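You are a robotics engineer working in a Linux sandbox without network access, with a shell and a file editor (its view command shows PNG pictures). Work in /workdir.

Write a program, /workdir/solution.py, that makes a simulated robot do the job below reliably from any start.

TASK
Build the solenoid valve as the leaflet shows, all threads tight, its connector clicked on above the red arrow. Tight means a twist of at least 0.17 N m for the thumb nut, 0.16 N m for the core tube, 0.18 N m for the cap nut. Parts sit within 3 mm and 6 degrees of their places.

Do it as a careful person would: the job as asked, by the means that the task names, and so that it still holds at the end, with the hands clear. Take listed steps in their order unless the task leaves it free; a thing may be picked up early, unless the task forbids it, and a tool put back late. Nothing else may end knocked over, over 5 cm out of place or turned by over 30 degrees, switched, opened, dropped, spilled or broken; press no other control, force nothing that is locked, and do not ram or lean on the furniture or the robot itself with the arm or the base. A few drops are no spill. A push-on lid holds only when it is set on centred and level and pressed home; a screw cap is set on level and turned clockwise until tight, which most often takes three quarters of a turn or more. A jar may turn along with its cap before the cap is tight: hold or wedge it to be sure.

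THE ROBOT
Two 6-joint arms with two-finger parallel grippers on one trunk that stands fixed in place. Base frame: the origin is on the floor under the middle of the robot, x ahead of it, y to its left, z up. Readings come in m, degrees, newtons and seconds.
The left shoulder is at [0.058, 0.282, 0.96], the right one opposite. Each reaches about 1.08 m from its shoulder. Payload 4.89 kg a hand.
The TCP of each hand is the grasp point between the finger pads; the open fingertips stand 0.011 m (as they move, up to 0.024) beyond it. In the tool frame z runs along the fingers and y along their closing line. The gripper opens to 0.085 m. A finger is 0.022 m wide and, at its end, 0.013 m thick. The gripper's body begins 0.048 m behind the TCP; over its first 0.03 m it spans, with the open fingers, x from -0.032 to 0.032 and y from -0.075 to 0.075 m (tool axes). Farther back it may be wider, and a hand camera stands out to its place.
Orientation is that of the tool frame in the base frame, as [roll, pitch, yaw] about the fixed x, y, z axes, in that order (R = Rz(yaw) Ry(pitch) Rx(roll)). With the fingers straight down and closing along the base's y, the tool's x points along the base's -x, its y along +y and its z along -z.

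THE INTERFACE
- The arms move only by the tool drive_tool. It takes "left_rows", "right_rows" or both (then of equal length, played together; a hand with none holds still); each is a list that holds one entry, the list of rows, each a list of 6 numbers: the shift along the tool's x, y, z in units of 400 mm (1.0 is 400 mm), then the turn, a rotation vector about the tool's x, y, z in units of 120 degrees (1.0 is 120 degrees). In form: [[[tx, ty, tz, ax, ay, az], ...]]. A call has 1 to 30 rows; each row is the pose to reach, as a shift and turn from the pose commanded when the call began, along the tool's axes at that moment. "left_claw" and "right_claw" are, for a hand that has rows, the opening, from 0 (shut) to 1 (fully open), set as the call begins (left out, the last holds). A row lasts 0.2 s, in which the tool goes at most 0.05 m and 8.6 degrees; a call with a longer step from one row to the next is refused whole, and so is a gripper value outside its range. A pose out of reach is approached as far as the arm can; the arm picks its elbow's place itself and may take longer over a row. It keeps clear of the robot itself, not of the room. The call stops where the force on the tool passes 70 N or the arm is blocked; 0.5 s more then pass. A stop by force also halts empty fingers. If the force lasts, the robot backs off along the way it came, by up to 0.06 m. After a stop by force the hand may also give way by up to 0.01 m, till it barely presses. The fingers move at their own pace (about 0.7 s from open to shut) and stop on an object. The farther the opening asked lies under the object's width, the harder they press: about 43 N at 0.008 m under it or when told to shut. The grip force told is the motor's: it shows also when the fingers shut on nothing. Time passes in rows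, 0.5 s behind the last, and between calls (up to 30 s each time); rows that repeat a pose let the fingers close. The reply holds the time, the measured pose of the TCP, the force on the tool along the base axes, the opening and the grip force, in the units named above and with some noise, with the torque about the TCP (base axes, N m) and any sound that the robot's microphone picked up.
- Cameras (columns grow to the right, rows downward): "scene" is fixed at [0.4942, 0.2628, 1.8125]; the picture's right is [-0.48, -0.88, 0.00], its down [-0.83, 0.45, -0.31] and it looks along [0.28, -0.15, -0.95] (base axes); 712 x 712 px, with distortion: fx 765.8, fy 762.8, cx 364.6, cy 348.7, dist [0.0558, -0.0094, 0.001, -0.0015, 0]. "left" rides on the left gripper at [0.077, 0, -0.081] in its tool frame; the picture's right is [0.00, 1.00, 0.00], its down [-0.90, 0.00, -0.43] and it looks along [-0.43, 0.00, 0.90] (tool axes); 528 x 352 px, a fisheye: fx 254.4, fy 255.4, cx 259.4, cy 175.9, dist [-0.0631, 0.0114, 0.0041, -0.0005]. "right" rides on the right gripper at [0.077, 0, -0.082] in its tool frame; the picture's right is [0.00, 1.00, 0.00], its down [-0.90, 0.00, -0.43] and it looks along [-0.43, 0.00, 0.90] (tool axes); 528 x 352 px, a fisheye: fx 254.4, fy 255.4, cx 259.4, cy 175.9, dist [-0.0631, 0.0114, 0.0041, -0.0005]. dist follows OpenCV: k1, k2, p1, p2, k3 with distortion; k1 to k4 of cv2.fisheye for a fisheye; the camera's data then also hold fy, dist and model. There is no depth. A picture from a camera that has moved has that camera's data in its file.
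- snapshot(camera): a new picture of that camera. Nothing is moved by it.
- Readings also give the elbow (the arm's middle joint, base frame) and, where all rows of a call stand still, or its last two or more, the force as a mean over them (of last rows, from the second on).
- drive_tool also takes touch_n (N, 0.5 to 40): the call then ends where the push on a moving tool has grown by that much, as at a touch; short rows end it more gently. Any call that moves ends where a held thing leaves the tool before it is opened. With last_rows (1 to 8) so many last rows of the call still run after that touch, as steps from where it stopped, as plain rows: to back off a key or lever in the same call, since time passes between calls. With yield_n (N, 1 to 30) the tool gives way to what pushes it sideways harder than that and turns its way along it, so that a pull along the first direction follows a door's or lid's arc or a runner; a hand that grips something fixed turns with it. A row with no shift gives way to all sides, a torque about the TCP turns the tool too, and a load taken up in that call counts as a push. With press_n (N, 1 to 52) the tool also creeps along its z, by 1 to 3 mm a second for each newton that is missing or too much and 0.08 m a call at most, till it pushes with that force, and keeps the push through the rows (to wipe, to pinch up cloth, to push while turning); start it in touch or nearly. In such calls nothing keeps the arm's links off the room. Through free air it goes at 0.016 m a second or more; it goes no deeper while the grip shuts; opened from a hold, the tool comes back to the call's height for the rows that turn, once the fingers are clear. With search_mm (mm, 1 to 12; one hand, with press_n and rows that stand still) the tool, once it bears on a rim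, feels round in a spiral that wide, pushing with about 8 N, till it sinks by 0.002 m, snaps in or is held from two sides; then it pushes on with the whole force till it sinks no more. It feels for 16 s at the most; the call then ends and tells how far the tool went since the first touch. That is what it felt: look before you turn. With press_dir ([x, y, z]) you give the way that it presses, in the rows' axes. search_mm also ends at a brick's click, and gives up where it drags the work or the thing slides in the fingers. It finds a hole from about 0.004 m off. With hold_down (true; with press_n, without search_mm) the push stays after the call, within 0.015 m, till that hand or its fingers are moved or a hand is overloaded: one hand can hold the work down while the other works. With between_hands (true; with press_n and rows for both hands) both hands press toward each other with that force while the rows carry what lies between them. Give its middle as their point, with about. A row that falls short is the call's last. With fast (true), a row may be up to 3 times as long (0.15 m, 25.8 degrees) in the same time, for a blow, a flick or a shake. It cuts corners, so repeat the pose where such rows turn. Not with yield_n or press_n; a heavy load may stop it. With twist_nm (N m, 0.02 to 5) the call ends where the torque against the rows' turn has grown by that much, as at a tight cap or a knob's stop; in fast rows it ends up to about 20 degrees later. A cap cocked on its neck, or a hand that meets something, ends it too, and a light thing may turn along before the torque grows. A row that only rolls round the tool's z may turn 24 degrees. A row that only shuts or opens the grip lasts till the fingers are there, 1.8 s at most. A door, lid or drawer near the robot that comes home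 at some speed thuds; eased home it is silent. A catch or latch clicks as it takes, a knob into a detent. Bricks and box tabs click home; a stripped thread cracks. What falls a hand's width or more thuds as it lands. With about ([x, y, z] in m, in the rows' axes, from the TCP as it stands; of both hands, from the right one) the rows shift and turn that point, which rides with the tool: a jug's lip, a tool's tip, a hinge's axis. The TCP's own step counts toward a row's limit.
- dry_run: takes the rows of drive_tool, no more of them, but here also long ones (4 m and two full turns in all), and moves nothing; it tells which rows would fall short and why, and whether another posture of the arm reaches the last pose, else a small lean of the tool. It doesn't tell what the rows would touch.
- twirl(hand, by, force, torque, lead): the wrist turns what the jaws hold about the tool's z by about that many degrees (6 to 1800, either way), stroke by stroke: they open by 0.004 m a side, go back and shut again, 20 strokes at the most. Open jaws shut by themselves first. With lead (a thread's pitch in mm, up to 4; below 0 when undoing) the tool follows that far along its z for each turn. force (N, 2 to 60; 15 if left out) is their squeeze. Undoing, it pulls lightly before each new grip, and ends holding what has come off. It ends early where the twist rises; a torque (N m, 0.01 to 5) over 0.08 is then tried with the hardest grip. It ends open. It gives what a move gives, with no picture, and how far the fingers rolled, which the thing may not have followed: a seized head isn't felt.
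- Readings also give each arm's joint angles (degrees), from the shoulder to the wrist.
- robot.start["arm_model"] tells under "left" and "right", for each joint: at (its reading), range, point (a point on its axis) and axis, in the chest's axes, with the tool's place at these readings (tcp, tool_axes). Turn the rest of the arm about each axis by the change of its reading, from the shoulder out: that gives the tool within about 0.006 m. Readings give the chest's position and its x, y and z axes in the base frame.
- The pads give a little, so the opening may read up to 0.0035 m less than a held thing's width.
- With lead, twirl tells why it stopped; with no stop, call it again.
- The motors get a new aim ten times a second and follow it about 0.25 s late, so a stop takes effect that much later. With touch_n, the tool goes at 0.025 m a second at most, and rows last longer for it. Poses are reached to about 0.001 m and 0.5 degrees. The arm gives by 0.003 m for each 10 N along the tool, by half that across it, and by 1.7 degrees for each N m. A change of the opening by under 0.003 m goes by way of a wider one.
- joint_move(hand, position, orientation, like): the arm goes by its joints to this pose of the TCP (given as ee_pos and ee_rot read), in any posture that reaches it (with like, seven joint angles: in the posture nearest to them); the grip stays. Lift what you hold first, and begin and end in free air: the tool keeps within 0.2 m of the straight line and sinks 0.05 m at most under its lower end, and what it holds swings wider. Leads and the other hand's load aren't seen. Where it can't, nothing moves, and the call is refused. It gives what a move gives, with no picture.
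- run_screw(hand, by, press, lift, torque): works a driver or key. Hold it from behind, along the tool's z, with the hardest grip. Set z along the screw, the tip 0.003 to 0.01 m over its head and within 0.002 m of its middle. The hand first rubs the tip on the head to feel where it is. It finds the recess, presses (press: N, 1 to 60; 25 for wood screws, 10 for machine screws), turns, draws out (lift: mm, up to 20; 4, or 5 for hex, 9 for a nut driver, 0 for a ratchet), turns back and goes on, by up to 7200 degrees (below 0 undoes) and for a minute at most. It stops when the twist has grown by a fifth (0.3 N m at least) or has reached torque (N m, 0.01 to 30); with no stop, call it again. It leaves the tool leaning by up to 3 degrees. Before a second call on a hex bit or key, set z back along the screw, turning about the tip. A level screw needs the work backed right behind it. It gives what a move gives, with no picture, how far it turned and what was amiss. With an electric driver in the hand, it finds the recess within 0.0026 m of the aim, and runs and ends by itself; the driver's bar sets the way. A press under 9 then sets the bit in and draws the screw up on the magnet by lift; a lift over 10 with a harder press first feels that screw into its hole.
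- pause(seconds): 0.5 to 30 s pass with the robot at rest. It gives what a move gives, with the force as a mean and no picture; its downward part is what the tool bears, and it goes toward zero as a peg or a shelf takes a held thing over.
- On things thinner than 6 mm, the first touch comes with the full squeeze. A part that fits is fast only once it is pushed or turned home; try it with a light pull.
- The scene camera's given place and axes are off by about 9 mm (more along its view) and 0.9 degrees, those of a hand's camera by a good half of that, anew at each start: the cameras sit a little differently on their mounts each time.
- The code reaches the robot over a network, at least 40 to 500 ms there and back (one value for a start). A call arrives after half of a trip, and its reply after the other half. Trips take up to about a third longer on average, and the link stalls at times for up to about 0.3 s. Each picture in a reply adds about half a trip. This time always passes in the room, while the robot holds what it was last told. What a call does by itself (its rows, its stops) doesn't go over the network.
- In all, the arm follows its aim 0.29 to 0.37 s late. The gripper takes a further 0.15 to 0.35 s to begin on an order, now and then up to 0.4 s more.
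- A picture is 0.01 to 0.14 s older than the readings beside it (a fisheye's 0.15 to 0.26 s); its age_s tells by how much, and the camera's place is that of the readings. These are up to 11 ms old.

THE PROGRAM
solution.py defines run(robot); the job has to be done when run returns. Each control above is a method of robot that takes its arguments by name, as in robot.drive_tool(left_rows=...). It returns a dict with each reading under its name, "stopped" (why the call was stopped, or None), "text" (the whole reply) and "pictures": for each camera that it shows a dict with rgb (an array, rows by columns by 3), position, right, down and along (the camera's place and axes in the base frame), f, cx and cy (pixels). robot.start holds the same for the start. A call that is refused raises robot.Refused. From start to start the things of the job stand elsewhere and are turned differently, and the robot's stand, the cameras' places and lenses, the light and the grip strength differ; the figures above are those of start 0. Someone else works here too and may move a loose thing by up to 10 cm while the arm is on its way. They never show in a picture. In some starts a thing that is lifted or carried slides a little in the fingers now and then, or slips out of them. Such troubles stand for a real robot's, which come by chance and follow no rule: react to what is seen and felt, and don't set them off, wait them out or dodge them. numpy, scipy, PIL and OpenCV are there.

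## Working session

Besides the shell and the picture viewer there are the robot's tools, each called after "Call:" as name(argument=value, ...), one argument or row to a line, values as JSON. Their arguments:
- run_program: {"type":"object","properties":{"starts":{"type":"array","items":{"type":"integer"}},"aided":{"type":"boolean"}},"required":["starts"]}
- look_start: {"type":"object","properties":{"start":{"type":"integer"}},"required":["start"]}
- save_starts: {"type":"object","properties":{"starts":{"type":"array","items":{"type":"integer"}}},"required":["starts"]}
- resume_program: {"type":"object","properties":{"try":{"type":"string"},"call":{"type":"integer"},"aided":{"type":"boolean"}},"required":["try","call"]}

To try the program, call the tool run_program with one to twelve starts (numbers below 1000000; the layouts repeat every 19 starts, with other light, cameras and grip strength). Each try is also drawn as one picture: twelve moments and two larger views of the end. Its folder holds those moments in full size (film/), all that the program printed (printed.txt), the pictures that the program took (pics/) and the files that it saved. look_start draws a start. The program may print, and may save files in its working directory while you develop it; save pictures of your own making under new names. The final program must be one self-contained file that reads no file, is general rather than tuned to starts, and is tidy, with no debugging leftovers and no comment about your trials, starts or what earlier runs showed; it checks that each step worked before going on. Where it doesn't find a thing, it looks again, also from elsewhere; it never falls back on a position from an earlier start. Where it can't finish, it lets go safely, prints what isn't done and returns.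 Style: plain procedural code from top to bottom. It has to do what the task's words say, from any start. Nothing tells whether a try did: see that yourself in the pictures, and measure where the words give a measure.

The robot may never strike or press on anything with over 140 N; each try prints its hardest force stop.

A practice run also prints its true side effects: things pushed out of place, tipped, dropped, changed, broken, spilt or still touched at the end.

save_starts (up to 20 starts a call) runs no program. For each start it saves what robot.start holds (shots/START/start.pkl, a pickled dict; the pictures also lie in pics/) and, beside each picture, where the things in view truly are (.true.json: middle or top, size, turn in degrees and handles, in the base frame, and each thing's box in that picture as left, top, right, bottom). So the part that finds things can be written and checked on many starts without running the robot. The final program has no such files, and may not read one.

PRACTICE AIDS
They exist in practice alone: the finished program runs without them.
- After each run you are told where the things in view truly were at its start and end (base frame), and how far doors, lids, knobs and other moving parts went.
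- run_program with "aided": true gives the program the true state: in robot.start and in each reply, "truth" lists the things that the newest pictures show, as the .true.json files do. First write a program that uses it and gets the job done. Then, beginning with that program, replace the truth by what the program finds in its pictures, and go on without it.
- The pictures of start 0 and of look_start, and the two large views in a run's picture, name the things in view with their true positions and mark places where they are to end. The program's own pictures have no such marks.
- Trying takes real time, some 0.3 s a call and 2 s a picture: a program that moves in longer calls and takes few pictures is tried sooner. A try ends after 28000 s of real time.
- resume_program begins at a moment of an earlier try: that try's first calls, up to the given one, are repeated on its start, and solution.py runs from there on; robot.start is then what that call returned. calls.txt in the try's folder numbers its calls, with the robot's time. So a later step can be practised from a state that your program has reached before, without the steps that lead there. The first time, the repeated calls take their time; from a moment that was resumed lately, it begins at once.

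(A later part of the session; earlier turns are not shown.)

View /workdir/tmp/s144.png

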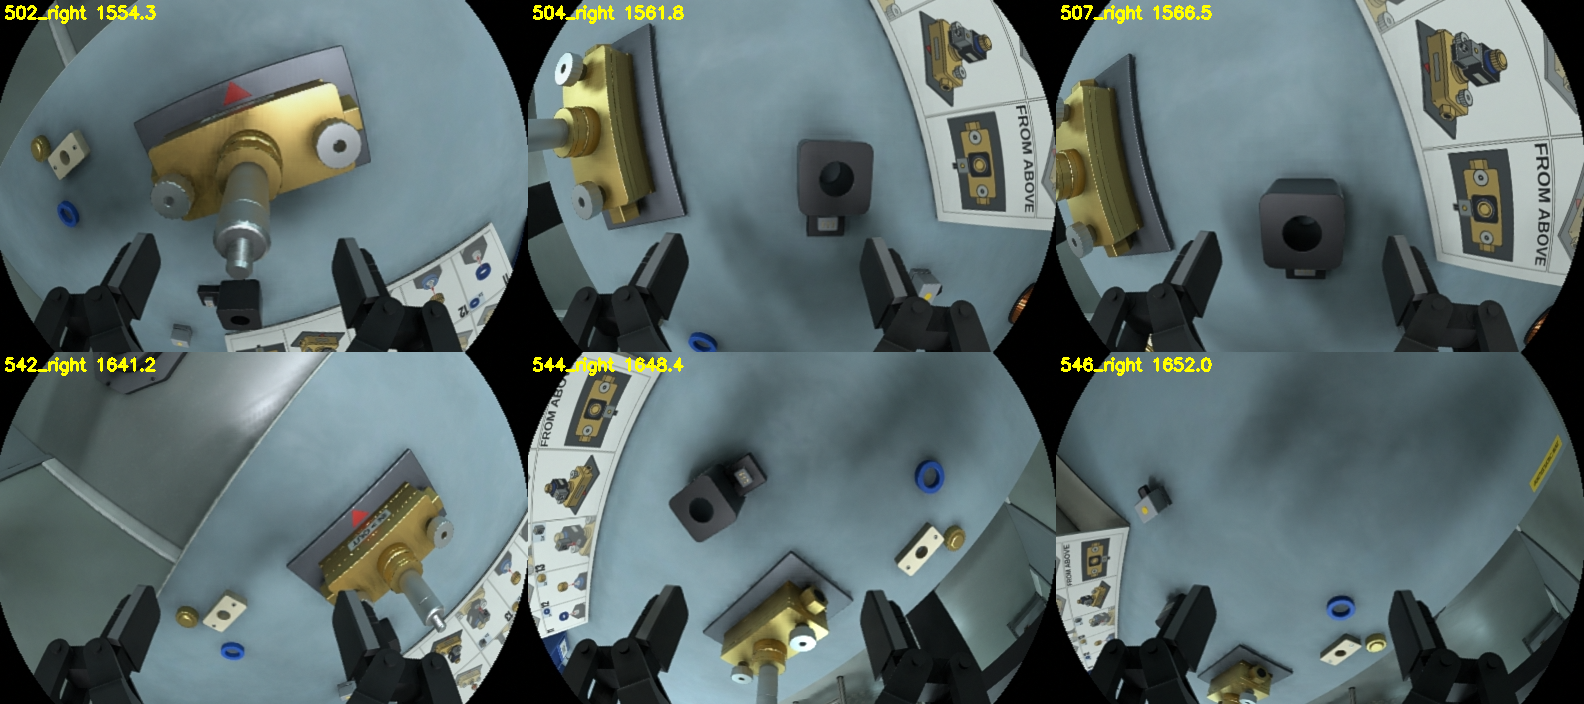

